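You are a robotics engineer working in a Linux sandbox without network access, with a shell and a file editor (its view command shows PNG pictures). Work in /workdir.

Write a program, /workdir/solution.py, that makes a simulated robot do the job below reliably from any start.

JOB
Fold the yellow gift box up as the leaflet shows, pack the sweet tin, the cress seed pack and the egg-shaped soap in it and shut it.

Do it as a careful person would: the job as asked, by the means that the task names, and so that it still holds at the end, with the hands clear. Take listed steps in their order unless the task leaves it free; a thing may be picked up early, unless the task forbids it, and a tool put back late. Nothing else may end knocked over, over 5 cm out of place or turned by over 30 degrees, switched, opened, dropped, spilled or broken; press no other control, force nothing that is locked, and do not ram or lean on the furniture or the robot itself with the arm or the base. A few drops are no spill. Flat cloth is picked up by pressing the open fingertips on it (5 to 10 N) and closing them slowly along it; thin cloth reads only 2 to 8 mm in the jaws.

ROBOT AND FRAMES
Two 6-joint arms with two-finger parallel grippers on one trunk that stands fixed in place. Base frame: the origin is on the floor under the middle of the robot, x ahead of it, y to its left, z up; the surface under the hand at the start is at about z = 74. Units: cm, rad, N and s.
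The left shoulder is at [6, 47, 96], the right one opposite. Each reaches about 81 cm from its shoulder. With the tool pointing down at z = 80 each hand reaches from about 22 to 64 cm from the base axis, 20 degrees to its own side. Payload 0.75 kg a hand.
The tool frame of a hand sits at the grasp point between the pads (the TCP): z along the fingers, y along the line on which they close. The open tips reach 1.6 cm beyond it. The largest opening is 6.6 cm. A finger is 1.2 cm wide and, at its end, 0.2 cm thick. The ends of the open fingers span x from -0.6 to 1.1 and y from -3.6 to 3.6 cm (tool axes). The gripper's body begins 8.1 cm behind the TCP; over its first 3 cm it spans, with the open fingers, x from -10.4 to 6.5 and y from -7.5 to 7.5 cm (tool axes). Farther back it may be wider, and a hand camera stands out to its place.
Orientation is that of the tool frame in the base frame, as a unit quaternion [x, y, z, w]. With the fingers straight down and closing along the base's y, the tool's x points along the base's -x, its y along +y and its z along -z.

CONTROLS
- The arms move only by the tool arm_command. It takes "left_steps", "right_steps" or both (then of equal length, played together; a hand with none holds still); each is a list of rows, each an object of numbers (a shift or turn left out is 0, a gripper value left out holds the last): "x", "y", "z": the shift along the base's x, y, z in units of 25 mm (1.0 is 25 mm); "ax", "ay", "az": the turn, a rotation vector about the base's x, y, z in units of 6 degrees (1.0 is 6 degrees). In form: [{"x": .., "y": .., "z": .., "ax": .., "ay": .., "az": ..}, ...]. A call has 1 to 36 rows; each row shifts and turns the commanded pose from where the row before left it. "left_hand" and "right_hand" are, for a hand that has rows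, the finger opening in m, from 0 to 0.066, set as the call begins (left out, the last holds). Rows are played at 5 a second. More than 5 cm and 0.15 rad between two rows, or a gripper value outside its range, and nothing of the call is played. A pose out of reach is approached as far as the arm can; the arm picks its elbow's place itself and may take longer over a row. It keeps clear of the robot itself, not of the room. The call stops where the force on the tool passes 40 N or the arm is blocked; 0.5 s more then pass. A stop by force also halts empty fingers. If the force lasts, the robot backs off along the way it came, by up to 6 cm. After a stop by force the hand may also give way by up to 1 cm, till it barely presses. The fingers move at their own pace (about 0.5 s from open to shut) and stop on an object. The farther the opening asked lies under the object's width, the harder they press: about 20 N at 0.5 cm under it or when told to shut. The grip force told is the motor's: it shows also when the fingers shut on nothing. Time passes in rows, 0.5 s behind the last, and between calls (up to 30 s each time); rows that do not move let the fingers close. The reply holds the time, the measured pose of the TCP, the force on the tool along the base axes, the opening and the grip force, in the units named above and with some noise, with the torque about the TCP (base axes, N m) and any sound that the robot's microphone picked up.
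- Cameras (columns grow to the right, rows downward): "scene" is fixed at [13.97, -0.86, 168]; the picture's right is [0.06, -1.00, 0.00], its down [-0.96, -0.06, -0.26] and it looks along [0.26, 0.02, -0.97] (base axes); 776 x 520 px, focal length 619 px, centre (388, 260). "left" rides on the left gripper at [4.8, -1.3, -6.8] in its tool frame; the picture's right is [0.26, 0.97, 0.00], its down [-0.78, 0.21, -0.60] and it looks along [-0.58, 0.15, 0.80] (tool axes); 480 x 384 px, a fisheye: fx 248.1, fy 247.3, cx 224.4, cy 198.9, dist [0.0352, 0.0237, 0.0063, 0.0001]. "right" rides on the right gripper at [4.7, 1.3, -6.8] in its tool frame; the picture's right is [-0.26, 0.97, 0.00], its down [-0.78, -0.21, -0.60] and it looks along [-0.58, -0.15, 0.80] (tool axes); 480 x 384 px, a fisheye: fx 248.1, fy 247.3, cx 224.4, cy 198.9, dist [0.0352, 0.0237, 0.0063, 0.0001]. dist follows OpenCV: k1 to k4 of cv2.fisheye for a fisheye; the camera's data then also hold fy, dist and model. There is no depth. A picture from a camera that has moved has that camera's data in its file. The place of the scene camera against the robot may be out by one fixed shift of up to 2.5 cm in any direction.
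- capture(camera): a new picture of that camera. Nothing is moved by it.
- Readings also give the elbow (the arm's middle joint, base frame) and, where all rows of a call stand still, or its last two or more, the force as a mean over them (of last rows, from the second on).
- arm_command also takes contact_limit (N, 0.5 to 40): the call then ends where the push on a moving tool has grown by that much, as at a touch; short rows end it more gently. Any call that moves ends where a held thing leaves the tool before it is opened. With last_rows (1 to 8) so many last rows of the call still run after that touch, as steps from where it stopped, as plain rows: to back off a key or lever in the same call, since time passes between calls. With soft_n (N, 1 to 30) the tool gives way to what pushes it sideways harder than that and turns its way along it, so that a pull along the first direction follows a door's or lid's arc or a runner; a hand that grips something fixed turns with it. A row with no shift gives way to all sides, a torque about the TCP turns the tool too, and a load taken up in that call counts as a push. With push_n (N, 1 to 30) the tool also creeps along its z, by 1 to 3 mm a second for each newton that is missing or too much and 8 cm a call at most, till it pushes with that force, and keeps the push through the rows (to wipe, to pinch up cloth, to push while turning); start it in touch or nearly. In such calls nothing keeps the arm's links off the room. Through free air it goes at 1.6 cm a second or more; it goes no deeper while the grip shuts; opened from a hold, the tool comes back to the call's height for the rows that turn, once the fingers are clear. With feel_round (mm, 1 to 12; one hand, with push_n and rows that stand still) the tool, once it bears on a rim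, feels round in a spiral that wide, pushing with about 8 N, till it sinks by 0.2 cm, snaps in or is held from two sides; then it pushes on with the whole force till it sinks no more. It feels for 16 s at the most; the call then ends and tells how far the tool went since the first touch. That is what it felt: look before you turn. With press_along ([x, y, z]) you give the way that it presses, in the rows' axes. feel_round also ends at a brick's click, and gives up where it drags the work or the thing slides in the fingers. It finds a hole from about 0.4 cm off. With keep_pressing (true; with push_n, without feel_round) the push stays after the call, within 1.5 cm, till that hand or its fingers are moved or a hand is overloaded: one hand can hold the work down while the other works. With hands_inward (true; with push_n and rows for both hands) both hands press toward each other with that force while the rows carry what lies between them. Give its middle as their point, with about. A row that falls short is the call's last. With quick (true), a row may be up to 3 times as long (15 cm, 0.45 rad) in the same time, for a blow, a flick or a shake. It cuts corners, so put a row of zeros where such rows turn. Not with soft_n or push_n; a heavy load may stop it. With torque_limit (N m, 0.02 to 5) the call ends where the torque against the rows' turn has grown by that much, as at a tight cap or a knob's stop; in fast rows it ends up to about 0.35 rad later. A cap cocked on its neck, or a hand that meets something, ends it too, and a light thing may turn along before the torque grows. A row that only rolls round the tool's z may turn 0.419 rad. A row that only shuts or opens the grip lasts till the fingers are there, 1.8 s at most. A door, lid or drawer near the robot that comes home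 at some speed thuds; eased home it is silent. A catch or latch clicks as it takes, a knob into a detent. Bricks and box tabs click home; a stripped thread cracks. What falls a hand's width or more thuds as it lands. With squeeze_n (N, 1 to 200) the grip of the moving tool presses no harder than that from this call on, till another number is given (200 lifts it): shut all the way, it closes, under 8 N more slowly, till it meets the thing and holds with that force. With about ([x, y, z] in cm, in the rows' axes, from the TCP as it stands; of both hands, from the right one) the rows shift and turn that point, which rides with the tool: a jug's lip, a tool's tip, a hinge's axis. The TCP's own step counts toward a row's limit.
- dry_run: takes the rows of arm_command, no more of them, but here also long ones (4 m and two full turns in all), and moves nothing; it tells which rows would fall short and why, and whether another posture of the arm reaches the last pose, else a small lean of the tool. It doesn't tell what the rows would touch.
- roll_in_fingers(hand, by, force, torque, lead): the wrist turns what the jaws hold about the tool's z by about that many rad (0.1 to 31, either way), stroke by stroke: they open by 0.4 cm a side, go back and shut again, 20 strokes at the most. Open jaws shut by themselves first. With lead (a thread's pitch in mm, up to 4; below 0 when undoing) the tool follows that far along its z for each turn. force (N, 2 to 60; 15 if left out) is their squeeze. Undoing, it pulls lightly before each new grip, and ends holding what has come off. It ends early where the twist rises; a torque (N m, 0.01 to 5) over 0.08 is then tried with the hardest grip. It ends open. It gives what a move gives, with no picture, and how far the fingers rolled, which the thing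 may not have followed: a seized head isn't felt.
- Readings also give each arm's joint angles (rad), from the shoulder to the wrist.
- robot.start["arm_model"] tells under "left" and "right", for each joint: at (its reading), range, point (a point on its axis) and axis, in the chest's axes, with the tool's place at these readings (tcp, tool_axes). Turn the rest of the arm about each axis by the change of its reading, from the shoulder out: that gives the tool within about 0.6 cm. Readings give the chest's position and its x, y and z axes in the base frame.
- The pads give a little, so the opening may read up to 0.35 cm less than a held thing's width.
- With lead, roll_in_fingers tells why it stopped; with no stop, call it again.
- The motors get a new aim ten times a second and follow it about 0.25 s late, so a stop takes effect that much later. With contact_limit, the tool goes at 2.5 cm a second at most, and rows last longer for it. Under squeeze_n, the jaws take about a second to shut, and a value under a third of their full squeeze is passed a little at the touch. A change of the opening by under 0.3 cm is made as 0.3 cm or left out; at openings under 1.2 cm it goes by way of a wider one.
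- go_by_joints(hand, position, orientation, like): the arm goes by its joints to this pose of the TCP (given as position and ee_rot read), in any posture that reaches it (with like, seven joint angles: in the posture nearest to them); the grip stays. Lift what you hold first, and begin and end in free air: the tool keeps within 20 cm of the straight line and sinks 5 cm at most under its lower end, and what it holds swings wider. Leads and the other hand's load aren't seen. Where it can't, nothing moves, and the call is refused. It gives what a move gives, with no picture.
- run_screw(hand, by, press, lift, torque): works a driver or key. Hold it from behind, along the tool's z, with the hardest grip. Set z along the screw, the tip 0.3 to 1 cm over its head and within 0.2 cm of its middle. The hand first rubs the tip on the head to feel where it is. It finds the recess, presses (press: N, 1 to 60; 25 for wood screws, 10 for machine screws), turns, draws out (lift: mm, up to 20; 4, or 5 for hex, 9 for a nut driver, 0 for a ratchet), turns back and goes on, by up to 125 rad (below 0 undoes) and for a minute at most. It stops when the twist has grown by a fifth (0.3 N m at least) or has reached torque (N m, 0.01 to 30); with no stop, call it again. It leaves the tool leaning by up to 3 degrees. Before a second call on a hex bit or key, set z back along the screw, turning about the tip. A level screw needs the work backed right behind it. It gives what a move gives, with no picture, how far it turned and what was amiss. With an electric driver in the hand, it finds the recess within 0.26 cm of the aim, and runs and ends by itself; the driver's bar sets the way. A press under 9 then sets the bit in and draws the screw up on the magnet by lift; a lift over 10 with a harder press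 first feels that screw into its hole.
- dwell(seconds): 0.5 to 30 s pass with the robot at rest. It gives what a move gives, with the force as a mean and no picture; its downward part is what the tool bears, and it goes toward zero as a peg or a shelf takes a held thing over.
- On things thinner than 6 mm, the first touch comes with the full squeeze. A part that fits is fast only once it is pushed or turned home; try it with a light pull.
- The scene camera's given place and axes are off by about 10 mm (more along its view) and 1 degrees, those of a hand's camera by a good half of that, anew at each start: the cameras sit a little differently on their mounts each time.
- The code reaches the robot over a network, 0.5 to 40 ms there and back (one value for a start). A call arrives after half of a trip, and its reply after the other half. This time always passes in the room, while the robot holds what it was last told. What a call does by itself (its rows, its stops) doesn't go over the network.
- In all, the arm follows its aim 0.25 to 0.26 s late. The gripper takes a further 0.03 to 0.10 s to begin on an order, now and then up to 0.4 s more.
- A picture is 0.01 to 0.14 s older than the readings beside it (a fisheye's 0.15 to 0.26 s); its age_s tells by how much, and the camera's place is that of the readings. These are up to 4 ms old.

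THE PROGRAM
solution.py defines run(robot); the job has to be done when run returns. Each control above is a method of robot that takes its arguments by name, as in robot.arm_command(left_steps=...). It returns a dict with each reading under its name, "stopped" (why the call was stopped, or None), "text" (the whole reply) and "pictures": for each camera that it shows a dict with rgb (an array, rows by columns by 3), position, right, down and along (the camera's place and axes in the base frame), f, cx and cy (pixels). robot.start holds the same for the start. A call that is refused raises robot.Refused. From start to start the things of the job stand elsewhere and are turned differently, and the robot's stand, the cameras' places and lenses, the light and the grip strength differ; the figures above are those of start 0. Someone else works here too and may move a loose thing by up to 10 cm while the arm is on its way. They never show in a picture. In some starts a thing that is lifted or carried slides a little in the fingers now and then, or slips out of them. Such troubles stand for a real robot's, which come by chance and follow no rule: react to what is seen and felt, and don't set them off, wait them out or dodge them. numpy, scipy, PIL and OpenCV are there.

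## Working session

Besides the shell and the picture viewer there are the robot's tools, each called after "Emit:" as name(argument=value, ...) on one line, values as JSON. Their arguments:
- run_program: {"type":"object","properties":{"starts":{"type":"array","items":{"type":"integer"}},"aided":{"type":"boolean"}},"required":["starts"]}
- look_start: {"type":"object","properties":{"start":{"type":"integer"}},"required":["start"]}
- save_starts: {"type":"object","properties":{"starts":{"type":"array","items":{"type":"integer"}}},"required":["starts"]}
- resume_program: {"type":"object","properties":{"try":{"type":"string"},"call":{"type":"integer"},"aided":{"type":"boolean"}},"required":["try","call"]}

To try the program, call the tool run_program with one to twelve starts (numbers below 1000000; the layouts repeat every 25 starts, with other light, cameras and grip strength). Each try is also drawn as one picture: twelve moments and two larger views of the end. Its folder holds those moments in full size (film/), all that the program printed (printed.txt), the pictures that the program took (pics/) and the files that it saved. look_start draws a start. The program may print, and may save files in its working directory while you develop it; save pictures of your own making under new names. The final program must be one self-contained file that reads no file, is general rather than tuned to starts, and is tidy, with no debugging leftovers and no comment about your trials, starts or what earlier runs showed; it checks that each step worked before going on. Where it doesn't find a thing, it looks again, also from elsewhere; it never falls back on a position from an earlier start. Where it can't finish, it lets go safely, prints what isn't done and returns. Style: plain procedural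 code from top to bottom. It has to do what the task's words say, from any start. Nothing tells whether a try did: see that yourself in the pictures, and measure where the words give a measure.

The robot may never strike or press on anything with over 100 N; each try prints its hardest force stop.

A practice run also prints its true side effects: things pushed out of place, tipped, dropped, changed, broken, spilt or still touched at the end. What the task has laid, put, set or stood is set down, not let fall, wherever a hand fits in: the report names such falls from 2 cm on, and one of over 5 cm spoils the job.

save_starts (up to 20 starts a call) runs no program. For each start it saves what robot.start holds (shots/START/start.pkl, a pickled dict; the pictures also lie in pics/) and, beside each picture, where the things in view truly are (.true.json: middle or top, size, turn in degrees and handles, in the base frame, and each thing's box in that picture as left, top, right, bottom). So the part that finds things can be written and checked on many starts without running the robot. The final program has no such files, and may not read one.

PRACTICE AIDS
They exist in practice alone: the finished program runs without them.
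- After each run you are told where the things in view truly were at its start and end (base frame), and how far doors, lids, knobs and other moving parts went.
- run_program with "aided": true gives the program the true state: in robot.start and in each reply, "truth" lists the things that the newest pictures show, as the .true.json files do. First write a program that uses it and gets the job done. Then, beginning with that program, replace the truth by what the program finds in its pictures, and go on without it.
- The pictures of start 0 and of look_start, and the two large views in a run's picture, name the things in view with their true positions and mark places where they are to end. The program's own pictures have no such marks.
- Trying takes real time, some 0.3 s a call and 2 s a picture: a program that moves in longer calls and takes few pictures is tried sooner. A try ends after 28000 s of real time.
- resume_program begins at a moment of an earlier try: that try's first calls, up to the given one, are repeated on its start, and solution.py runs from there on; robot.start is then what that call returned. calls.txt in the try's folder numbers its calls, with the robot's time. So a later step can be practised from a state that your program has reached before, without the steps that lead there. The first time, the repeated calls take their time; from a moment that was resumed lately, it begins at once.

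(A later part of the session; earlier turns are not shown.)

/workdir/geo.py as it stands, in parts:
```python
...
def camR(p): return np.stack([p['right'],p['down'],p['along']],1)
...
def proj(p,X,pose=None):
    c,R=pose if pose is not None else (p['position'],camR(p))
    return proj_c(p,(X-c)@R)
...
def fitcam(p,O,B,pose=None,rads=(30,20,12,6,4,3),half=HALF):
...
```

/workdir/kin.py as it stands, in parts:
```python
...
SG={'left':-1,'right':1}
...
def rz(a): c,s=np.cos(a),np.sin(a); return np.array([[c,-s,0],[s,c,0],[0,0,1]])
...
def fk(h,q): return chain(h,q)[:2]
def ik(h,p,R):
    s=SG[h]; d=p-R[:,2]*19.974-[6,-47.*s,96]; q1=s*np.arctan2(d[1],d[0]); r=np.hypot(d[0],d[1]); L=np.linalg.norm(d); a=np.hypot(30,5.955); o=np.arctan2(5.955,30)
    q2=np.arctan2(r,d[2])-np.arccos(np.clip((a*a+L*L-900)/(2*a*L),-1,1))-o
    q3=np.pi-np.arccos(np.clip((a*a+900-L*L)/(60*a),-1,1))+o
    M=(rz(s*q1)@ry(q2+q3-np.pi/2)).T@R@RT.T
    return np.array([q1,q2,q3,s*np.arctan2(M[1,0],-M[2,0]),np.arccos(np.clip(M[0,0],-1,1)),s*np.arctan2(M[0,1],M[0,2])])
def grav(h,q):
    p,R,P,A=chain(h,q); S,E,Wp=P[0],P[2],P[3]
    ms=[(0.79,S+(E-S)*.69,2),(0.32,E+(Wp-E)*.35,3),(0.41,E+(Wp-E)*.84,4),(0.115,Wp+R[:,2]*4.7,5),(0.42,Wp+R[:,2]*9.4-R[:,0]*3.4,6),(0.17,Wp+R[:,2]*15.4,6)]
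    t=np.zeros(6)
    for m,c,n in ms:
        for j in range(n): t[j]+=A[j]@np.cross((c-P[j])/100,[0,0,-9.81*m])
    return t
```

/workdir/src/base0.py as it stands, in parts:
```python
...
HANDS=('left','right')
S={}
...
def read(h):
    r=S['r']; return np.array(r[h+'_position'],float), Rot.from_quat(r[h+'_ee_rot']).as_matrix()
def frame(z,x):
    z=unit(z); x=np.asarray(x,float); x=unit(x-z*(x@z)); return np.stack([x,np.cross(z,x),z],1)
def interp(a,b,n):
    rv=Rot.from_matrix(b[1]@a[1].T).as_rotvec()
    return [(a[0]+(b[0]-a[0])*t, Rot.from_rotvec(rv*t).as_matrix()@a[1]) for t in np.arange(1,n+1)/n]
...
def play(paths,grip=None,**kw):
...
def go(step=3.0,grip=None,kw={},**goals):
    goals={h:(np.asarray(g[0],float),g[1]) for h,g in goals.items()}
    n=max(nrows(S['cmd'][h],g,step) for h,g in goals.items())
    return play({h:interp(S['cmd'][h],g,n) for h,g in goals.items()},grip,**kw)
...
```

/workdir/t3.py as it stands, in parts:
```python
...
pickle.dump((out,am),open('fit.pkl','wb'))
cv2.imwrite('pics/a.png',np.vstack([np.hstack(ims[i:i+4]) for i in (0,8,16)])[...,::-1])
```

```bash
cd /workdir; cat > t5.py <<'E'
import pickle,sys
from kin import *; from geo import *
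np.set_printoptions(precision=3,suppress=True,linewidth=200)
L,am=pickle.load(open(sys.argv[1]+'/log.pkl','rb'))
for h in SG:
    cs=[];Rs=[]
    for s in range(25):
        d=pickle.load(open(f'shots/{s}/start.pkl','rb')); p=d['pictures'][h]; R=Rot.from_quat(d[h+'_ee_rot']).as_matrix()
        cs.append(R.T@(p['position']-d[h+'_position'])); Rs.append(R.T@camR(p))
        if s in (0,1,2,17): print(cs[-1],Rs[-1].T.ravel(),p['f'],p['cx'],p['cy'],p['dist'],p['rgb'].shape)
    print(np.std(cs,0))
    c,Rc=cs[17],Rs[17]
    last=None
    for e in L:
        if e['r']['time']>120: continue
        if 'cmd' in e: cmd=e['cmd'][h]
        if e.get('cam')!=h: continue
        p=e['pic']; R=camR(p)@Rc.T; t=p['position']-R@c
        qc=ik(h,*cmd); q=ik(h,t,R)
        if last is not None and h=='left': print(h[0],np.sign(np.round(qc-last,2)).astype(int),np.round((qc-q)*1000),cmd[0]-t,np.degrees(Rot.from_matrix(cmd[1].T@R).as_rotvec()))
        last=qc
E
python3 t5.py runs/005_start17
```

```text
[ 4.749 -1.316 -6.818] [ 0.254  0.967 -0.    -0.776  0.204 -0.597 -0.577  0.152  0.802] 248.1 224.4 198.9 [0.035 0.024 0.006 0.   ] (384, 480, 3)
[ 4.773 -1.306 -6.848] [ 0.256  0.967  0.001 -0.775  0.206 -0.598 -0.578  0.153  0.802] 248.1 224.4 198.9 [0.035 0.024 0.006 0.   ] (384, 480, 3)
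[ 4.801 -1.278 -6.842] [ 0.256  0.967  0.    -0.775  0.205 -0.597 -0.577  0.153  0.802] 248.1 224.4 198.9 [0.035 0.024 0.006 0.   ] (384, 480, 3)
[ 4.733 -1.22  -6.835] [ 0.257  0.967  0.    -0.776  0.206 -0.597 -0.577  0.153  0.803] 248.1 224.4 198.9 [0.035 0.024 0.006 0.   ] (384, 480, 3)
[0.045 0.051 0.021]
l [-1 -1  1  1 -1 -1] [  7. -17.   9. -12. -33.  10.] [ 0.271 -0.152  0.584] [ 1.996  0.824 -0.487]
l [ 0  0  0  0  0 -1] [  9. -18.  17.  15. -55. -24.] [ 0.248 -0.479  0.58 ] [ 2.895 -0.907 -1.19 ]
l [0 0 0 0 0 1] [  7.  -9.  -4. -17.  -4.  26.] [ 0.026 -0.164  0.447] [0.289 0.647 0.196]
l [ 1  1  1  1 -1 -1] [ 13.   7.  -8.  -8. -30.   5.] [ 0.242 -0.56  -0.075] [ 1.395  0.258 -0.832]
l [-1 -1  1  1 -1 -1] [ 10.  -6.  -0.  16. -35. -14.] [ 0.488 -0.333  0.277] [ 2.002  0.366 -0.643]
l [ 1  1 -1 -1  1  1] [ 15.  12. -16. -25. -12.  33.] [ 0.225 -0.672 -0.172] [1.452 0.057 0.117]
l [ 1 -1  1  1 -1 -1] [ 15.  -8.   2.  10. -34.  -7.] [ 0.137 -0.471  0.361] [ 1.662  0.666 -0.746]
l [-1  1 -1 -1  1  1] [  8.   2.   4.  -3. -40.   7.] [ 0.347 -0.235 -0.157] [ 1.83   0.107 -0.03 ]
l [-1  1 -1  1  1 -1] [  5.  -3.   4.  14. -31. -20.] [ 0.415 -0.251  0.168] [ 1.633  0.402 -0.751]
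l [ 1 -1  1 -1 -1  1] [  9. -20.  -5. -38. -19.  46.] [ 0.365 -0.568  1.141] [ 1.758  0.934 -0.181]
l [-1 -1  1  1 -1 -1] [ -2. -25.   4.  12. -14. -16.] [ 0.511 -0.019  1.182] [ 1.311  0.887 -0.659]
l [ 1  1 -1 -1  1 -1] [ 14. -10.  22.   6. -59. -14.] [-0.138 -0.539  0.239] [ 2.182 -1.189 -1.043]
l [0 0 0 0 0 1] [  5. -11. -10.  11.   6.  -9.] [-0.148 -0.554  0.914] [-1.041 -0.015 -0.456]
l [-1 -1  1 -1  1 -1] [ 15. -32.  38.  -7. -57.  10.] [-0.306 -0.454  0.458] [ 2.454 -1.703 -0.487]
l [0 0 0 0 0 1] [  6. -10.   1.   4.  -6.   4.] [-0.122 -0.357  0.407] [-0.821  0.24   0.036]
[ 4.633  1.303 -6.732] [-0.258  0.966 -0.001 -0.775 -0.208 -0.596 -0.576 -0.153  0.803] 248.1 224.4 198.9 [0.035 0.024 0.006 0.   ] (384, 480, 3)
[ 4.666  1.274 -6.723] [-0.257  0.966  0.    -0.775 -0.206 -0.598 -0.577 -0.154  0.802] 248.1 224.4 198.9 [0.035 0.024 0.006 0.   ] (384, 480, 3)
[ 4.618  1.145 -6.735] [-0.257  0.966  0.    -0.776 -0.207 -0.596 -0.576 -0.154  0.803] 248.1 224.4 198.9 [0.035 0.024 0.006 0.   ] (384, 480, 3)
[ 4.84   1.194 -6.737] [-0.254  0.967 -0.    -0.776 -0.204 -0.596 -0.577 -0.151  0.803] 248.1 224.4 198.9 [0.035 0.024 0.006 0.   ] (384, 480, 3)
[0.102 0.074 0.022]
```

```bash
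cd /workdir; cat > src/e3.py <<'E'
np.set_printoptions(precision=2,suppress=True,linewidth=200)
def err(tag):
    print(tag,*[f"{np.round((ik(h,*S['cmd'][h])-ik(h,*read(h)))*1000)} {np.round(S['r'][h+'_wrist_force'])}" for h in HANDS])
def main(robot):
    down=frame([0,0,-1],[-1,0,0])
    for h in HANDS: S['cmd'][h]=(S['cmd'][h][0],down)
    err('start')
    for q0 in ([.75,.27,1.83,.54,.76,-1.09],[.85,.5,1.5,0,1.1,.8]):
        q0=np.array(q0)
        go(**{h:fk(h,q0) for h in HANDS})
        for n in (1,4):
          for d in ([1,1,1,1,1,1],[-1,-1,-1,-1,-1,-1],[1,-1,1,-1,1,-1],[-1,1,-1,1,-1,1]):
            d=np.array(d)*[.04,.04,.04,.06,.08,.08]
            play({h:interp(S['cmd'][h],fk(h,q0-d),3) for h in HANDS})
            play({h:interp(S['cmd'][h],fk(h,q0),2*n) for h in HANDS}); err(f'{np.sign(d)} {n}')
            if n==1: S['r']=robot.dwell(seconds=1.5); err('                  dwell    ')
E
cat kin.py src/base0.py src/e3.py > solution.py
```

```text
(no output)
```

Emit:
run_program(starts=[17], aided=true)

```text
start 17: the program ran to its end; ended at 66 s after 42 calls; force stops 0; side effects: none; picture: runs/006_start17/film.png
truly, at the start (base frame, cm): yellow gift box middle [36.4, -0.5, 74.1], turned -85.0 degrees; sweet tin middle [39.4, 26.7, 74.9], turned -29.0 degrees; yellow gift box inside top [36.8, -0.5, 74.2], turned -85.0 degrees; cress seed pack middle [31.3, 20.9, 74.9], turned 175.0 degrees; egg-shaped soap middle [64.7, -22.3, 74.9], turned 48.0 degrees; yellow gift box left inner wall middle [34.9, 16.2, 74.1], turned to -0.0 degrees (shut 90.0, open 0.0); yellow gift box left wall top middle [35.1, 13.5, 74.1], turned to -0.0 degrees (shut 90.0, open 0.0); yellow gift box left outer wall middle [35.4, 10.7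, 74.1], turned to -0.0 degrees (shut 90.0, open 0.0); yellow gift box left front ear middle [27.9, 9.3, 74.1], turned to -0.0 degrees (shut 90.0, open 0.0); yellow gift box left back ear middle [42.9, 10.7, 74.1], turned to 0.0 degrees (shut 90.0, open 0.0); yellow gift box right front ear middle [29.8, -11.7, 74.1], turned to -0.0 degrees (shut 90.0, open 0.0); yellow gift box front wall middle [28.7, -1.2, 74.1], turned to 0.0 degrees (shut 90.0, open 0.0); yellow gift box right outer wall middle [37.4, -11.6, 74.1], turned to -0.0 degrees (shut 90.0, open 0.0); yellow gift box right wall top middle [37.6, -14.5, 74.1], turned to -0.0 degrees (shut 90.0, open 0.0); yellow gift box right inner wall middle [37.9, -17.2, 74.1], turned to -0.0 degrees (shut 90.0, open 0.0); yellow gift box left lid wing middle [50.9, 10.5, 74.1], turned to 0.0 degrees (shut 90.0, open 0.0)
truly, at the end (base frame, cm): yellow gift box middle [36.4, -0.5, 74.1], turned -85.0 degrees; sweet tin middle [39.4, 26.7, 74.9], turned -29.0 degrees; yellow gift box inside top [36.8, -0.5, 74.2], turned -85.0 degrees; cress seed pack middle [31.3, 20.9, 74.9], turned 175.0 degrees; egg-shaped soap middle [64.7, -22.3, 74.9], turned 48.0 degrees; yellow gift box left outer wall middle [35.4, 10.7, 74.1], turned to -0.0 degrees (shut 90.0, open 0.0); yellow gift box right outer wall middle [37.4, -11.6, 74.1], turned to -0.0 degrees (shut 90.0, open 0.0); yellow gift box left wall top middle [35.1, 13.5, 74.1], turned to -0.0 degrees (shut 90.0, open 0.0); yellow gift box right wall top middle [37.6, -14.5, 74.1], turned to -0.0 degrees (shut 90.0, open 0.0); yellow gift box left inner wall middle [34.9, 16.2, 74.1], turned to -0.0 degrees (shut 90.0, open 0.0); yellow gift box left back ear middle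 [42.9, 10.7, 74.1], turned to 0.0 degrees (shut 90.0, open 0.0); yellow gift box right inner wall middle [37.9, -17.2, 74.1], turned to -0.0 degrees (shut 90.0, open 0.0); yellow gift box right front ear middle [29.8, -11.7, 74.1], turned to -0.0 degrees (shut 90.0, open 0.0); yellow gift box right back ear middle [44.8, -10.3, 74.1], turned to 0.0 degrees (shut 90.0, open 0.0); yellow gift box left front ear middle [27.9, 9.3, 74.1], turned to -0.0 degrees (shut 90.0, open 0.0); yellow gift box back wall middle [44.0, 0.2, 74.1], turned to -0.0 degrees (shut 90.0, open 0.0)
truly, parts that move: yellow gift box left inner wall turns from 90 (shut) to 0 (open) degrees: -0 at the start, -0 to -0 on the way, -0 at the end; yellow gift box left wall top turns from 90 (shut) to 0 (open) degrees: -0 at the start, -0 to -0 on the way, -0 at the end; yellow gift box left outer wall turns from 90 (shut) to 0 (open) degrees: -0 at the start, -0 to -0 on the way, -0 at the end; yellow gift box left front ear turns from 90 (shut) to 0 (open) degrees: -0 at the start, -0 to -0 on the way, -0 at the end; yellow gift box left back ear turns from 90 (shut) to 0 (open) degrees: 0 at the start, 0 to 0 on the way, 0 at the end; yellow gift box right front ear turns from 90 (shut) to 0 (open) degrees: -0 at the start, -0 to -0 on the way, -0 at the end; yellow gift box front wall turns from 90 (shut) to 0 (open) degrees: 0 at the start, 0 to 0 on the way, 0 at the end; yellow gift box right outer wall turns from 90 (shut) to 0 (open) degrees: -0 at the start, -0 to -0 on the way, -0 at the end
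. -5.]
                  dwell     [ -3. -20.  -2.  12. -24. -16.] [ 1. -1. -4.] [ -9.  -7. -18.  12. -21. -18.] [ 0.  2. -5.]
[ 1. -1.  1. -1.  1. -1.] 1 [  0. -17.  12.  11. -18. -24.] [ 8. -7. -2.] [ -1.  -7.  -4.  12. -10. -19.] [ 9.  8. -3.]
                  dwell     [  0. -15.   8.  10. -20. -21.] [ 8. -6. -3.] [ -2.  -6.  -6.  12. -12. -18.] [ 7.  8. -2.]
[-1.  1. -1.  1. -1.  1.] 1 [-10.  14. -13.  27. -21. -24.] [-7.  6.  0.] [ -2.   7.  -9.  14. -24.  -0.] [-6. -6.  0.]
                  dwell     [-10.  12. -11.  24. -20. -24.] [-7.  6.  1.] [ -4.   6.  -4.  19. -25.  -9.] [-6. -4.  1.]
[1. 1. 1. 1. 1. 1.] 4 [  8.   5.  14.  17. -26. -11.] [ 1. -0.  4.] [  8.   8.  17.  26. -30.  -7.] [2. 0. 3.]
[-1. -1. -1. -1. -1. -1.] 4 [ -5. -15.  -5.  13. -22. -24.] [-2. -0. -4.] [ -6. -11.  -4.  21. -28. -22.] [ 0.  0. -5.]
[ 1. -1.  1. -1.  1. -1.] 4 [  3. -12.   9.  21. -22. -30.] [ 8. -7. -2.] [  2.  -3.  -3.  13. -16. -17.] [ 8.  8. -3.]
[-1.  1. -1.  1. -1.  1.] 4 [-10.  11. -10.  21. -18. -16.] [-6.  5.  1.] [ -5.  10.  -7.  20. -29.  -7.] [-8. -6. -0.]
[1. 1. 1. 1. 1. 1.] 1 [ -4.   5.   4.   8. -17.  -6.] [ 1. -0.  3.] [  5.  12.   4.   1. -18.  15.] [1. 1. 3.]
                  dwell     [ -4.   4.   1.   1. -19.  -7.] [1. 1. 2.] [  5.  11.   0.   1. -16.  13.] [ 1. -1.  4.]
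[-1. -1. -1. -1. -1. -1.] 1 [ -7. -25.  -1.   1. -25. -12.] [ 0. -1. -5.] [ -4. -14. -14.  -1. -25.  -4.] [-0.  0. -4.]
                  dwell     [ -7. -24.   0.   1. -24. -11.] [ 0. -2. -4.] [ -3. -12. -13.  -2. -23.  -3.] [-0.  0. -5.]
[ 1. -1.  1. -1.  1. -1.] 1 [  2. -21.  11.  -3. -26. -11.] [ 9. -9. -3.] [  1. -20.   6.   0. -19.  -1.] [ 9. 10. -2.]
                  dwell     [  1. -17.   2.   3. -22.  -7.] [  8. -10.  -2.] [  1. -19.   5.   2. -21.  -2.] [ 8.  9. -3.]
[-1.  1. -1.  1. -1.  1.] 1 [ -7.  -2.   1.   7. -33.   2.] [-7.  8.  1.] [ -6.  11. -16.   7. -23.   7.] [-7. -8.  1.]
                  dwell     [ -6.  -2.   5.   4. -33.   2.] [-7.  7.  1.] [ -7.  11. -15.   7. -21.   4.] [-7. -7.  1.]
[1. 1. 1. 1. 1. 1.] 4 [  1.   2.  11.   5. -18.   3.] [ 1. -1.  2.] [  2.  12.  -3.   1. -13.  10.] [1. 0. 3.]
[-1. -1. -1. -1. -1. -1.] 4 [ -6. -21.  -5.  -4. -26.  -4.] [-1. -0. -5.] [-12. -13. -17.   4. -22.  -4.] [-1.  0. -5.]
[ 1. -1.  1. -1.  1. -1.] 4 [ -0. -17.  -0.  -1. -14.  -8.] [ 7. -9. -4.] [  3. -16.   1.   1. -15.  -3.] [ 8.  9. -2.]
[-1.  1. -1.  1. -1.  1.] 4 [ -8.   3.  -4.   5. -28.   8.] [-7.  9.  1.] [ -8.   5.  -6.   0. -29.   9.] [-8. -8.  1.]
```

```bash
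cd /workdir; cat $(ls -d runs/* | tail -1)/printed.txt
```

```text
start [  0. -14.  19.  -1. -26.   2.] [-0.  0. -0.] [ -1. -18.  26.   1. -31.   6.] [ 1.  0. -0.]
[1. 1. 1. 1. 1. 1.] 1 [  1.   4.  16.  20. -17. -10.] [1. 0. 3.] [  2.   8.   9.  22. -22.  -9.] [1. 0. 3.]
                  dwell     [  0.   4.  15.  21. -17. -13.] [0. 0. 2.] [  2.   7.   4.  16. -21.  -8.] [ 2. -0.  3.]
[-1. -1. -1. -1. -1. -1.] 1 [ -3. -21.  -2.  13. -25. -20.] [-1. -0. -4.] [ -9.  -7. -21.   9. -20. -15.] [ 0.  1. -5.]
                  dwell     [ -3. -20.  -2.  12. -24. -16.] [ 1. -1. -4.] [ -9.  -7. -18.  12. -21. -18.] [ 0.  2. -5.]
[ 1. -1.  1. -1.  1. -1.] 1 [  0. -17.  12.  11. -18. -24.] [ 8. -7. -2.] [ -1.  -7.  -4.  12. -10. -19.] [ 9.  8. -3.]
                  dwell     [  0. -15.   8.  10. -20. -21.] [ 8. -6. -3.] [ -2.  -6.  -6.  12. -12. -18.] [ 7.  8. -2.]
[-1.  1. -1.  1. -1.  1.] 1 [-10.  14. -13.  27. -21. -24.] [-7.  6.  0.] [ -2.   7.  -9.  14. -24.  -0.] [-6. -6.  0.]
                  dwell     [-10.  12. -11.  24. -20. -24.] [-7.  6.  1.] [ -4.   6.  -4.  19. -25.  -9.] [-6. -4.  1.]
[1. 1. 1. 1. 1. 1.] 4 [  8.   5.  14.  17. -26. -11.] [ 1. -0.  4.] [  8.   8.  17.  26. -30.  -7.] [2. 0. 3.]
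[-1. -1. -1. -1. -1. -1.] 4 [ -5. -15.  -5.  13. -22. -24.] [-2. -0. -4.] [ -6. -11.  -4.  21. -28. -22.] [ 0.  0. -5.]
[ 1. -1.  1. -1.  1. -1.] 4 [  3. -12.   9.  21. -22. -30.] [ 8. -7. -2.] [  2.  -3.  -3.  13. -16. -17.] [ 8.  8. -3.]
[-1.  1. -1.  1. -1.  1.] 4 [-10.  11. -10.  21. -18. -16.] [-6.  5.  1.] [ -5.  10.  -7.  20. -29.  -7.] [-8. -6. -0.]
[1. 1. 1. 1. 1. 1.] 1 [ -4.   5.   4.   8. -17.  -6.] [ 1. -0.  3.] [  5.  12.   4.   1. -18.  15.] [1. 1. 3.]
                  dwell     [ -4.   4.   1.   1. -19.  -7.] [1. 1. 2.] [  5.  11.   0.   1. -16.  13.] [ 1. -1.  4.]
[-1. -1. -1. -1. -1. -1.] 1 [ -7. -25.  -1.   1. -25. -12.] [ 0. -1. -5.] [ -4. -14. -14.  -1. -25.  -4.] [-0.  0. -4.]
                  dwell     [ -7. -24.   0.   1. -24. -11.] [ 0. -2. -4.] [ -3. -12. -13.  -2. -23.  -3.] [-0.  0. -5.]
[ 1. -1.  1. -1.  1. -1.] 1 [  2. -21.  11.  -3. -26. -11.] [ 9. -9. -3.] [  1. -20.   6.   0. -19.  -1.] [ 9. 10. -2.]
                  dwell     [  1. -17.   2.   3. -22.  -7.] [  8. -10.  -2.] [  1. -19.   5.   2. -21.  -2.] [ 8.  9. -3.]
[-1.  1. -1.  1. -1.  1.] 1 [ -7.  -2.   1.   7. -33.   2.] [-7.  8.  1.] [ -6.  11. -16.   7. -23.   7.] [-7. -8.  1.]
                  dwell     [ -6.  -2.   5.   4. -33.   2.] [-7.  7.  1.] [ -7.  11. -15.   7. -21.   4.] [-7. -7.  1.]
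[1. 1. 1. 1. 1. 1.] 4 [  1.   2.  11.   5. -18.   3.] [ 1. -1.  2.] [  2.  12.  -3.   1. -13.  10.] [1. 0. 3.]
[-1. -1. -1. -1. -1. -1.] 4 [ -6. -21.  -5.  -4. -26.  -4.] [-1. -0. -5.] [-12. -13. -17.   4. -22.  -4.] [-1.  0. -5.]
[ 1. -1.  1. -1.  1. -1.] 4 [ -0. -17.  -0.  -1. -14.  -8.] [ 7. -9. -4.] [  3. -16.   1.   1. -15.  -3.] [ 8.  9. -2.]
[-1.  1. -1.  1. -1.  1.] 4 [ -8.   3.  -4.   5. -28.   8.] [-7.  9.  1.] [ -8.   5.  -6.   0. -29.   9.] [-8. -8.  1.]
```

```bash
cd /workdir; cat > t6.py <<'E'
import pickle,sys
from kin import *; from geo import *
np.set_printoptions(precision=2,suppress=True,linewidth=200)
d=pickle.load(open(f'shots/17/start.pkl','rb'))
down=np.diag([-1.,1,-1])
for h in SG:
    D=[]
    R0=Rot.from_quat(d[h+'_ee_rot']).as_matrix(); p=d['pictures'][h]; c=R0.T@(p['position']-d[h+'_position']); Rc=R0.T@camR(p)
    L,am=pickle.load(open('runs/005_start17/log.pkl','rb')); last=None
    for e in L:
        if e['r']['time']>112: continue
        if 'cmd' in e: cmd=e['cmd'][h]
        if e.get('cam')!=h: continue
        p=e['pic']; R=camR(p)@Rc.T; t=p['position']-R@c; q=ik(h,t,R)
        if last is not None and abs(q-last)[:3].min()>.015: D.append(((cmd[0],cmd[1]@R0.T@down),q,np.sign(q-last)))
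        last=q
    n0=len(D)
    L,am=pickle.load(open('runs/006_start17/log.pkl','rb')); last=None
    for e in L:
        r=e['r']; q=ik(h,np.array(r[h+'_position']),Rot.from_quat(r[h+'_ee_rot']).as_matrix())
        if last is not None: D.append((e['cmd'][h],q,np.sign(q-last)))
        last=q
    G=[grav(h,x[1]) for x in D]
    def f(x): return np.array([ik(h,c[0]+x[:3],c[1]@Rot.from_rotvec(x[3:6]).as_matrix())-q-x[6:12]-x[12:18]*g-x[18:24]*s for (c,q,s),g in zip(D,G)])*1000
    for wb in (10,1e5):
        r=least_squares(lambda x:np.r_[f(x).ravel(),x[6:12]*wb,x[12:18]*10],np.zeros(24)); x=r.x
        print(h,'p0',x[:3],'r0',x[3:6]*1000,'bias',x[6:12]*1000,'g',x[12:18]*1000,'fr',x[18:]*1000,'rms',f(x).std(0))
    if h=='left':
      E=f(x)/1000
      for (c,q,s),e in list(zip(D,E))[:34]:
        a,b=fk(h,q+e),fk(h,q); print(a[0]-b[0],Rot.from_matrix(a[1]@b[1].T).as_rotvec()*1000)
E
python3 t6.py
```

```text
left p0 [ 0.05 -0.26  0.76] r0 [-0.6  -2.72  1.43] bias [ 1.88  6.47 -0.76  1.04 -0.62  0.02] g [  0.    -2.97  -4.57 -22.14 -15.28  -0.28] fr [ 3.61 11.84  6.99  3.28  1.79  5.5 ] rms [3.97 2.93 5.18 5.18 4.51 6.08]
left p0 [ 0.09 -0.19  0.8 ] r0 [-1.26 -2.83  0.1 ] bias [0. 0. 0. 0. 0. 0.] g [ -0.    -2.21  -4.55 -24.82 -13.87   7.49] fr [ 3.62 11.81  7.16  3.13  1.78  5.52] rms [3.92 3.   5.2  5.23 4.51 6.06]
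[-0.07 -0.06 -0.11] [ 0.96  1.13 -1.17]
[ 0.25 -0.39  0.39] [-9.61 -9.53 -4.96]
[-0.12 -0.16  0.03] [-0.76  3.46  3.1 ]
[-0.05 -0.06 -0.11] [-1.46 -0.98 -0.51]
[-0.34 -0.02 -0.22] [-0.04 -0.84 -0.37]
[-0.3  -0.1  -0.29] [ 1.29  2.39 -3.16]
[ 0.14 -0.04  0.24] [-1.53  2.28  3.26]
[0.08 0.18 0.23] [-0.08  1.92 -4.3 ]
[-0.62 -0.37 -0.04] [-2.94  0.21 -4.22]
[-0.05  0.04  0.01] [ 0.47 -0.42 -1.27]
[-0.15  0.22 -0.11] [4.64 5.89 2.18]
[-0.04  0.23  0.06] [-0.86  2.99 -5.93]
[-0.06 -0.01  0.13] [-1.13 -2.94  1.27]
[ 0.1   0.07 -0.03] [ 2.23 -1.63  0.42]
[ 0.02  0.17 -0.09] [ 4.58 -0.5  -1.48]
[-0.11 -0.03 -0.1 ] [ 3.13 -0.81 -4.93]
[ 0.28 -0.06 -0.01] [-4.17 -1.28 -2.67]
[0.19 0.04 0.01] [-3.85 -1.08  1.57]
[-0.19 -0.08 -0.07] [ 2.05 -4.67 -3.95]
[-0.13 -0.   -0.18] [ 3.31 -1.15  1.71]
[-0.01  0.05 -0.11] [ 3.14  1.05 -1.29]
[-0.1   0.05  0.06] [-2.32 -0.32  1.56]
[-0.03 -0.09 -0.18] [-1.75  2.09 -1.9 ]
[-0.14 -0.04 -0.14] [ 7.69  0.58 -3.95]
[ 0.19  0.1  -0.06] [1.71 2.65 0.62]
[ 0.11 -0.01  0.06] [-2.02  3.65 10.25]
[ 0.16 -0.04  0.05] [-6.65 -3.47 -0.85]
[0.21 0.06 0.06] [-0.44  3.92 -0.34]
[-0.04  0.13 -0.08] [-0.42  0.4  -0.24]
[-0.01  0.03  0.14] [-2.28  1.74  0.15]
[-0.03 -0.06 -0.02] [-1.11  0.8   0.89]
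[ 0.03 -0.08 -0.  ] [-1.29 -2.15 -2.66]
[-0.06 -0.07  0.02] [ 2.61 -1.15  0.77]
[ 0.03 -0.02  0.06] [-5.8  -2.    2.42]
right p0 [-0.19 -0.42  1.11] r0 [ 2.39 -1.3  -2.41] bias [ -5.03 -34.79   3.93   0.08  -0.31   0.01] g [  0.     0.69  -0.53 -13.5    4.59  42.2 ] fr [ 5.3  10.61  8.3   2.11  2.9   6.18] rms [2.9  4.72 5.31 3.52 3.92 4.2 ]
right p0 [-0.27 -0.16  1.08] r0 [ 0.76 -2.31 -7.01] bias [-0. -0. -0.  0. -0.  0.] g [ -0.    -3.95  -0.85 -15.26  -2.34  31.28] fr [ 5.27 11.03  8.16  2.17  2.93  6.16] rms [2.92 5.57 5.38 3.46 3.95 4.25]
```

```bash
cd /workdir; cat > src/base1.py <<'E'
import cv2, pickle, time
np.set_printoptions(precision=2,suppress=True,linewidth=200)
HANDS=('left','right')
S={}
LOG=[]
SAG=np.array([0,3,3,15,15,0])/1000
STICK=np.array([4,11,7.5,2.5,2,5])/1000
DQ={'left':np.radians([2.48,0.8,-0.82,-6.04,-0.69,1.47]),'right':np.radians([-0.84,-0.01,-0.13,1.02,1.12,-2.66])}
DOWN=np.diag([-1.,1,-1])
RESUME=None
def unit(v):
    v=np.asarray(v,float); return v/np.linalg.norm(v)
def raw(h):
    r=S['r']; return np.array(r[h+'_position'],float), Rot.from_quat(r[h+'_ee_rot']).as_matrix()
def read(h): return fk(h,ik(h,*raw(h))+DQ[h])
def init(robot):
    S['robot']=robot; S['r']=robot.start; S['n']=0
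    if RESUME: S.update(pickle.loads(RESUME)); return
    S['cmd']={h:(raw(h)[0]+[0,0,.9],DOWN) for h in HANDS}
    S['aim']={h:read(h) for h in HANDS}
    S['fr']={h:np.zeros(6) for h in HANDS}
    S['open']={h:6.6 for h in HANDS}
def slim(r): return {k:v for k,v in r.items() if k not in('pictures','text','truth')}
def state(): return pickle.dumps({k:(slim(v) if k=='r' else v) for k,v in S.items() if k not in('robot','T')})
def frame(z,x):
    z=unit(z); x=np.asarray(x,float); x=unit(x-z*(x@z)); return np.stack([x,np.cross(z,x),z],1)
def interp(a,b,n):
    rv=Rot.from_matrix(b[1]@a[1].T).as_rotvec()
    return [(a[0]+(b[0]-a[0])*t, Rot.from_rotvec(rv*t).as_matrix()@a[1]) for t in np.arange(1,n+1)/n]
def nrows(a,b,step,turn=0.115):
    return max(1,int(np.ceil(max(np.linalg.norm(b[0]-a[0])/step, Rot.from_matrix(b[1]@a[1].T).magnitude()/turn))))
def motor(h,q): return fk(h,q-SAG*grav(h,q)+STICK*S['fr'][h])
def play(paths,grip=None,free=(),**kw):
    n=max(len(p) for p in paths.values())
    paths={h:list(p)+[p[-1]]*(n-len(p)) for h,p in paths.items()}
    for i in range(0,n,36):
        a=dict(kw)
        for h,p in paths.items():
            rows=[]
            for g in p[i:i+36]:
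                q=ik(h,*g); S['fr'][h]=np.clip(S['fr'][h]+(q-ik(h,*S['aim'][h]))/.003,-1,1); S['aim'][h]=g
                if abs(q[5])>3.0 or abs(q[3])>3 or q[1]>1.2 or q[4]<.08 or q[4]>2.15: print('LIMIT',h,q)
                m=motor(h,q-DQ[h]); c=S['cmd'][h]; d=(m[0]-c[0])/2.5; w=Rot.from_matrix(m[1]@c[1].T).as_rotvec()
                w*=min(1,.148/(np.linalg.norm(w)+1e-9))
                rows.append(dict(zip(('x','y','z','ax','ay','az'),map(float,(*d,*np.degrees(w)/6))))); S['cmd'][h]=(m[0],Rot.from_rotvec(w).as_matrix()@c[1])
            a[h+'_steps']=rows
            if grip and h in grip and i==0: a[h+'_hand']=grip[h]/100; S['open'][h]=grip[h]
        r=S['r']=S['robot'].arm_command(**a); S['n']+=1
        extra=[l for l in r['text'].split('\n') if not l.startswith(('time','left_','right_','left joints','right joints','chest'))]
        if extra: print('  >>',S['n'],extra)
        if r['stopped']:
            for h in paths: S['fr'][h]*=0; S['cmd'][h]=motor(h,ik(h,*raw(h))); S['aim'][h]=read(h)
        elif i+36>=n:
            for h in free: S['cmd'][h]=interp(S['cmd'][h],motor(h,ik(h,*raw(h))),3)[0]
        LOG.append(dict(n=S['n'],state=state()))
        if r['stopped']: break
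    return r
def go(step=3.0,grip=None,free=True,kw={},**goals):
    goals={h:(g if isinstance(g,list) else [g]) for h,g in goals.items()}
    m=max(len(g) for g in goals.values()); paths={h:[] for h in goals}; at=dict(S['aim'])
    for k in range(m):
        G={h:g[min(k,len(g)-1)] for h,g in goals.items()}; G={h:(np.asarray(g[0],float),g[1]) for h,g in G.items()}
        n=max(nrows(at[h],g,step) for h,g in G.items())
        for h,g in G.items(): paths[h]+=interp(at[h],g,n); at[h]=g
    return play(paths,grip,list(goals) if free is True else (free or ()),**kw)
SHORT={'front wall':'F','back wall':'B','lid':'lid','tuck flap':'tuck'}
def snap(tag='',cam='scene',track=True):
    r=S['robot'].capture(camera=cam); S['n']+=1
    T={t['name']:t for t in r.get('truth',[])}
    b=T.get('yellow gift box')
    if b and track:
        S['O']=np.array([*b['centre'][:2],74.0]); S['B']=rz(np.radians(b['yaw']))
    S['T']=T
    LOG.append(dict(n=S['n'],state=state(),cam=cam,tag=tag,truth=T,pic=r['pictures'][cam],r=slim(S['r'])))
    A={SHORT.get(n[16:]) or ''.join(w[0] for w in n[16:].split()):t['now'] for n,t in sorted(T.items()) if 'now' in t}
    S.setdefault('A',{}).update(A)
    if tag: st(f"{tag} {(*b['centre'],b['yaw'],b['tilt']) if b else ''} "+' '.join(f"{k}={v:.0f}" for k,v in A.items() if abs(v)>.5))
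    return r['pictures'][cam]
def W(u,v,w): return S['O']+S['B']@np.array([u,v,w],float)
def D(u,v,w): return S['B']@np.array([u,v,w],float)
def loc(p): return S['B'].T@(p-S['O'])
def tip(uvw,R,y=0,x=.3): return W(*uvw)-R@[x,y,1.6],R
def tipnow(h,y=0,x=.3):
    p,R=read(h); return loc(p+R@[x,y,1.6])
def st(tag=''):
    print(S['n'],tag,*[f"| {h[0]} {tipnow(h,S.get('y',{}).get(h,0))} F{np.round(S['B'].T@S['r'][h+'_wrist_force']).astype(int)} w{S['r'][h+'_width']}" for h in HANDS])
def sind(a): return np.sin(np.radians(a))
def cosd(a): return np.cos(np.radians(a))
def run(robot):
    init(robot)
    try: main(robot)
    finally: pickle.dump(LOG,open('log.pkl','wb')); print('.'*2 )
E
cat > mk.py <<'E'
import sys,pickle,glob
# mk.py exp.py [run call]
src=open('kin.py').read()+open('src/base1.py').read()
if len(sys.argv)>2:
    d=glob.glob(f'runs/{int(sys.argv[2]):03d}_*')[0]
    L=pickle.load(open(d+'/log.pkl','rb')); e=[e for e in L if e['n']==int(sys.argv[3])][0]
    src+=f"RESUME={e['state']!r}\n"; print(d)
for f in sys.argv[1].split(','): src+=open(f'src/{f}.py').read()
open('solution.py','w').write(src); compile(src,'s','exec')
E
cat > src/e4.py <<'E'
def main(robot):
    go(left=([30,36,104],DOWN),right=([30,-36,104],DOWN))
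    snap('a')
    for x,g in (([0,0,-1],0),([0,0,-1],6.6),([-1,0,0],6.6)):
        go(right=([30,5,125],frame([0,1,-.05],x)),grip={'right':g}); go(right=S['aim']['right']); snap()
    go(right=([30,-5,105],DOWN)); snap()
    go(right=([30,-25,100],DOWN))
    RL=frame(D(sind(35),0,-cosd(35)),D(-1,0,0))
    RR=frame(D(0,sind(20),-cosd(20)),D(1,0,0))
    y=3.3*np.sign(RR[:,1]@D(0,-1,0)); S['y']={'right':y}
    go(left=tip((-6,2,4),RL),right=tip((7,-11,4),RR,y),grip={'left':0,'right':6.6}); snap('above')
    for w in (1.5,1,.5,0,-.5,-1):
        go(left=tip((-6,2,w+.5),RL),right=tip((7,-11,w+.4),RR,y),step=1,free=w>1); st(f'w{w}')
    snap('down'); snap(cam='right'); snap(cam='left')
    for v in (-10.5,-10,-9.5,-9):
        go(right=tip((7,v,-.2),RR,y),step=.5,free=0); snap(f'v{v}',track=0)
    snap(cam='right')
    for a in (5,10,20,30,45,60):
        go(right=tip((7,-5.11-4.2*cosd(a),4.2*sind(a)),RR,y),step=.5,free=0); snap(f'a{a}',cam='right',track=0)
    snap('end')
E
python3 mk.py e4
```

```text
(no output)
```

Emit:
run_program(starts=[17], aided=true)

```text
start 17: the program ran to its end; ended at 38 s after 47 calls; force stops 0; side effects: gift box is still touched; picture: runs/007_start17/film.png
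truly, at the start (base frame, cm): yellow gift box middle [36.4, -0.5, 74.1], turned -85.0 degrees; sweet tin middle [39.4, 26.7, 74.9], turned -29.0 degrees; yellow gift box inside top [36.8, -0.5, 74.2], turned -85.0 degrees; cress seed pack middle [31.3, 20.9, 74.9], turned 175.0 degrees; egg-shaped soap middle [64.7, -22.3, 74.9], turned 48.0 degrees; yellow gift box left inner wall middle [34.9, 16.2, 74.1], turned to -0.0 degrees (shut 90.0, open 0.0); yellow gift box left wall top middle [35.1, 13.5, 74.1], turned to -0.0 degrees (shut 90.0, open 0.0); yellow gift box left outer wall middle [35.4, 10.7, 74.1], turned to -0.0 degrees (shut 90.0, open 0.0); yellow gift box left front ear middle [27.9, 9.3, 74.1], turned to -0.0 degrees (shut 90.0, open 0.0); yellow gift box left back ear middle [42.9, 10.7, 74.1], turned to 0.0 degrees (shut 90.0, open 0.0); yellow gift box right front ear middle [29.8, -11.7, 74.1], turned to -0.0 degrees (shut 90.0, open 0.0); yellow gift box front wall middle [28.7, -1.2, 74.1], turned to 0.0 degrees (shut 90.0, open 0.0); yellow gift box right outer wall middle [37.4, -11.6, 74.1], turned to -0.0 degrees (shut 90.0, open 0.0); yellow gift box right wall top middle [37.6, -14.5, 74.1], turned to -0.0 degrees (shut 90.0, open 0.0); yellow gift box right inner wall middle [37.9, -17.2, 74.1], turned to -0.0 degrees (shut 90.0, open 0.0); yellow gift box left lid wing middle [50.9, 10.5, 74.1], turned to 0.0 degrees (shut 90.0, open 0.0)
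truly, at the end (base frame, cm): yellow gift box middle [36.8, -1.1, 74.1], turned -85.0 degrees; sweet tin middle [39.4, 26.7, 74.9], turned -29.0 degrees; yellow gift box inside top [37.2, -1.1, 74.2], turned -85.0 degrees; cress seed pack middle [31.3, 20.9, 74.9], turned 175.0 degrees; egg-shaped soap middle [64.7, -22.3, 74.9], turned 48.0 degrees; yellow gift box left outer wall middle [35.8, 10.0, 74.1], turned to 0.0 degrees (shut 90.0, open 0.0); yellow gift box left back ear middle [43.3, 10.1, 74.1], turned to 0.0 degrees (shut 90.0, open 0.0); yellow gift box left wall top middle [35.5, 12.8, 74.1], turned to -0.0 degrees (shut 90.0, open 0.0); yellow gift box right front ear middle [30.2, -12.3, 74.1], turned to 0.0 degrees (shut 90.0, open 0.0); yellow gift box back wall middle [44.5, -0.4, 74.1], turned to 0.0 degrees (shut 90.0, open 0.0); yellow gift box right outer wall middle [37.8, -12.3, 74.1], turned to 0.2 degrees (shut 90.0, open 0.0); yellow gift box left front ear middle [28.3, 8.7, 74.1], turned to 0.0 degrees (shut 90.0, open 0.0); yellow gift box front wall middle [29.2, -1.8, 74.1], turned to 0.2 degrees (shut 90.0, open 0.0); yellow gift box left inner wall middle [35.3, 15.6, 74.1], turned to -0.0 degrees (shut 90.0, open 0.0); yellow gift box right wall top middle [38.1, -15.1, 74.1], turned to -0.0 degrees (shut 90.0, open 0.0); yellow gift box right inner wall middle [38.3, -17.8, 74.1], turned to -0.0 degrees (shut 90.0, open 0.0)
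truly, parts that move: yellow gift box left inner wall turns from 90 (shut) to 0 (open) degrees: -0 at the start, -0 to -0 on the way, -0 at the end; yellow gift box left wall top turns from 90 (shut) to 0 (open) degrees: -0 at the start, -0 to -0 on the way, -0 at the end; yellow gift box left outer wall turns from 90 (shut) to 0 (open) degrees: -0 at the start, -0 to -0 on the way, 0 at the end; yellow gift box left front ear turns from 90 (shut) to 0 (open) degrees: -0 at the start, -0 to -0 on the way, 0 at the end; yellow gift box left back ear turns from 90 (shut) to 0 (open) degrees: 0 at the start, 0 to 0 on the way, 0 at the end; yellow gift box right front ear turns from 90 (shut) to 0 (open) degrees: -0 at the start, -0 to -0 on the way, 0 at the end; yellow gift box front wall turns from 90 (shut) to 0 (open) degrees: 0 at the start, 0 to 0.2 on the way, 0.2 at the end; yellow gift box right outer wall turns from 90 (shut) to 0 (open) degrees: -0 at the start, -0 to 0.2 on the way, 0.2 at the end
 F[3 5 2] w6.59 | r [34.89 -9.43 28.51] F[-3  7  4] w6.59
16 above (36.4, -0.5, 74.1, -85.0, 0)  | l [-6.06  2.05  3.92] F[-5 -5  4] w0.0 | r [  7.13 -10.81   3.93] F[ 9 -4  2] w6.59
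17 w1.5 | l [-5.78  2.11  2.19] F[-4 -3  6] w0.0 | r [  7.09 -11.     1.81] F[-1  1  4] w6.59
18 w1 | l [-5.94  1.95  1.51] F[-7 -7  3] w0.0 | r [  7.17 -11.06   1.31] F[ 3 -1  4] w6.59
19 w0.5 | l [-5.96  1.8   0.98] F[-5 -5  4] w0.0 | r [  7.18 -11.08   0.73] F[ 3 -1  3] w6.59
20 w0 | l [-5.92  1.8   0.49] F[-5 -5  6] w0.0 | r [  7.23 -11.1    0.45] F[5 0 3] w6.59
  >> 21 ["right hand out of reach, approached as far as the arm can: row 1 (row 1: the arm would meet the robot's body; short by 0.4 cm and 0.0 rad)"]
21 w-0.5 | l [-5.68  1.89  0.48] F[-7 -6 10] w0.0 | r [  7.2  -11.08   0.43] F[ 4 -2  4] w6.59
  >> 22 ["right hand out of reach, approached as far as the arm can: row 1 (row 1: the arm would meet the robot's body; short by 0.5 cm and 0.0 rad)"]
22 w-1 | l [-5.39  2.09  0.47] F[-8 -6 14] w0.0 | r [  7.21 -11.08   0.37] F[ 6 -1  4] w6.59
23 down (36.7, -1.0, 74.1, -85.0, 0)  | l [-5.91  1.84  0.47] F[-8 -6 14] w0.0 | r [  6.69 -11.34   0.37] F[ 6 -1  4] w6.59
27 v-10.5 (36.7, -1.1, 74.1, -85.0, 0)  | l [-5.87  1.87  0.47] F[-8 -6 15] w0.0 | r [  7.05 -10.6    0.82] F[-8  3 -6] w6.59
29 v-10 (36.7, -1.1, 74.1, -85.0, 0)  | l [-5.86  1.88  0.47] F[-8 -6 14] w0.0 | r [  6.91 -10.06   1.04] F[ 7 -5  2] w6.59
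31 v-9.5 (36.8, -1.1, 74.1, -85.0, 0)  | l [-5.85  1.88  0.47] F[-7 -6 14] w0.0 | r [ 7.13 -9.58  0.96] F[ 7 -5  4] w6.59
33 v-9 (36.8, -1.1, 74.1, -85.0, 0)  | l [-5.84  1.87  0.48] F[-8 -6 14] w0.0 | r [ 7.06 -9.14  0.99] F[ 8 -5  3] w6.59
36 a5 (36.8, -1.1, 74.1, -85.0, 0)  | l [-5.94  1.77  0.48] F[-7 -5 14] w0.0 | r [ 7.14 -9.28  1.53] F[-8  3 -6] w6.59
38 a10 (36.8, -1.1, 74.1, -85.0, 0)  | l [-5.93  1.78  0.48] F[-6 -6 14] w0.0 | r [ 7.22 -9.32  1.82] F[-5  1 -7] w6.59
40 a20 (36.8, -1.1, 74.1, -85.0, 0)  | l [-5.92  1.78  0.48] F[-7 -5 13] w0.0 | r [ 7.11 -9.08  2.6 ] F[ 1 -2 -6] w6.59
42 a30 (36.8, -1.1, 74.1, -85.0, 0)  | l [-5.91  1.79  0.49] F[-6 -5 13] w0.0 | r [ 7.   -8.79  3.19] F[ 0 -1 -6] w6.59
44 a45 (36.8, -1.1, 74.1, -85.0, 0)  | l [-5.91  1.79  0.49] F[-6 -5 12] w0.0 | r [ 6.94 -7.99  4.2 ] F[ 1 -1 -6] w6.59
46 a60 (36.8, -1.1, 74.1, -85.0, 0)  | l [-5.9   1.8   0.49] F[-6 -4 13] w0.0 | r [ 6.95 -7.16  4.82] F[ 2 -2 -6] w6.59
47 end (36.8, -1.1, 74.1, -85.0, 0)  | l [-5.9   1.8   0.49] F[-6 -4 13] w0.0 | r [ 6.95 -7.16  4.82] F[ 2 -2 -6] w6.59
..
```

```bash
cd /workdir; cat > t7.py <<'E'
import pickle,sys
from kin import *; from geo import *
L=pickle.load(open('runs/007_start17/log.pkl','rb'))
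P=[e for e in L if e.get('cam')=='scene']
O=np.array([36.4,-.5,74]);B=rz(np.radians(-85))
pose,x,good,res,C=fitcam(P[0]['pic'],O,B); print(x,np.median(abs(res)))
dq=np.radians([-0.84,-0.01,-0.13,1.02,1.12,-2.66])
ims=[];s=22
for e,ax in zip(P[1:4],(1,1,0)):
    r=e['r']; t,R=fk('right',ik('right',np.array(r['right_position']),Rot.from_quat(r['right_ee_rot']).as_matrix())+dq)
    a,z=np.meshgrid(np.arange(-13,13,1/s),np.arange(-28,4,1/s))
    X=t+a[...,None]*R[:,ax]+z[...,None]*R[:,2]
    if ax==0: X=X+R[:,1]*np.sign(R[2,1])*0
    q=proj(e['pic'],X,pose).astype(np.float32); im=cv2.remap(e['pic']['rgb'],q[...,0],q[...,1],cv2.INTER_CUBIC)
    im=(255*(im/255)**.6).astype(np.uint8)
    for u in range(-12,13,2): cv2.line(im,((u+13)*s,0),((u+13)*s,2000),(255,0,0) if u==0 else (0,160,255),1); cv2.putText(im,str(u),((u+13)*s-8,14),0,.45,(255,0,0))
    for v in range(-26,4,2): cv2.line(im,(0,(v+28)*s),(2000,(v+28)*s),(0,160,255)); cv2.putText(im,str(v),(2,(28+v)*s+4),0,.45,(255,0,0))
    ims.append(im); print(R.T@(pose[0]-t))
im=np.hstack(ims)
b=np.hstack([P[6]['pic']['rgb'][100:484,:im.shape[1]-960]]+[e['pic']['rgb'] for e in L if e.get('cam') in('left','right')][:2])
cv2.imwrite('pics/a.png',np.vstack([im,b])[...,::-1])
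E
python3 t7.py
```

```text
[-2.70905426  1.05059784 -0.46326654 -0.01582973 -0.02179266 -0.0091122 ] 0.16676416763462387
[-44.34586564  20.11787286  -4.94258017]
[-44.30089139  20.34788047  -4.75828451]
[20.46181988 44.22095497 -4.964249  ]
```

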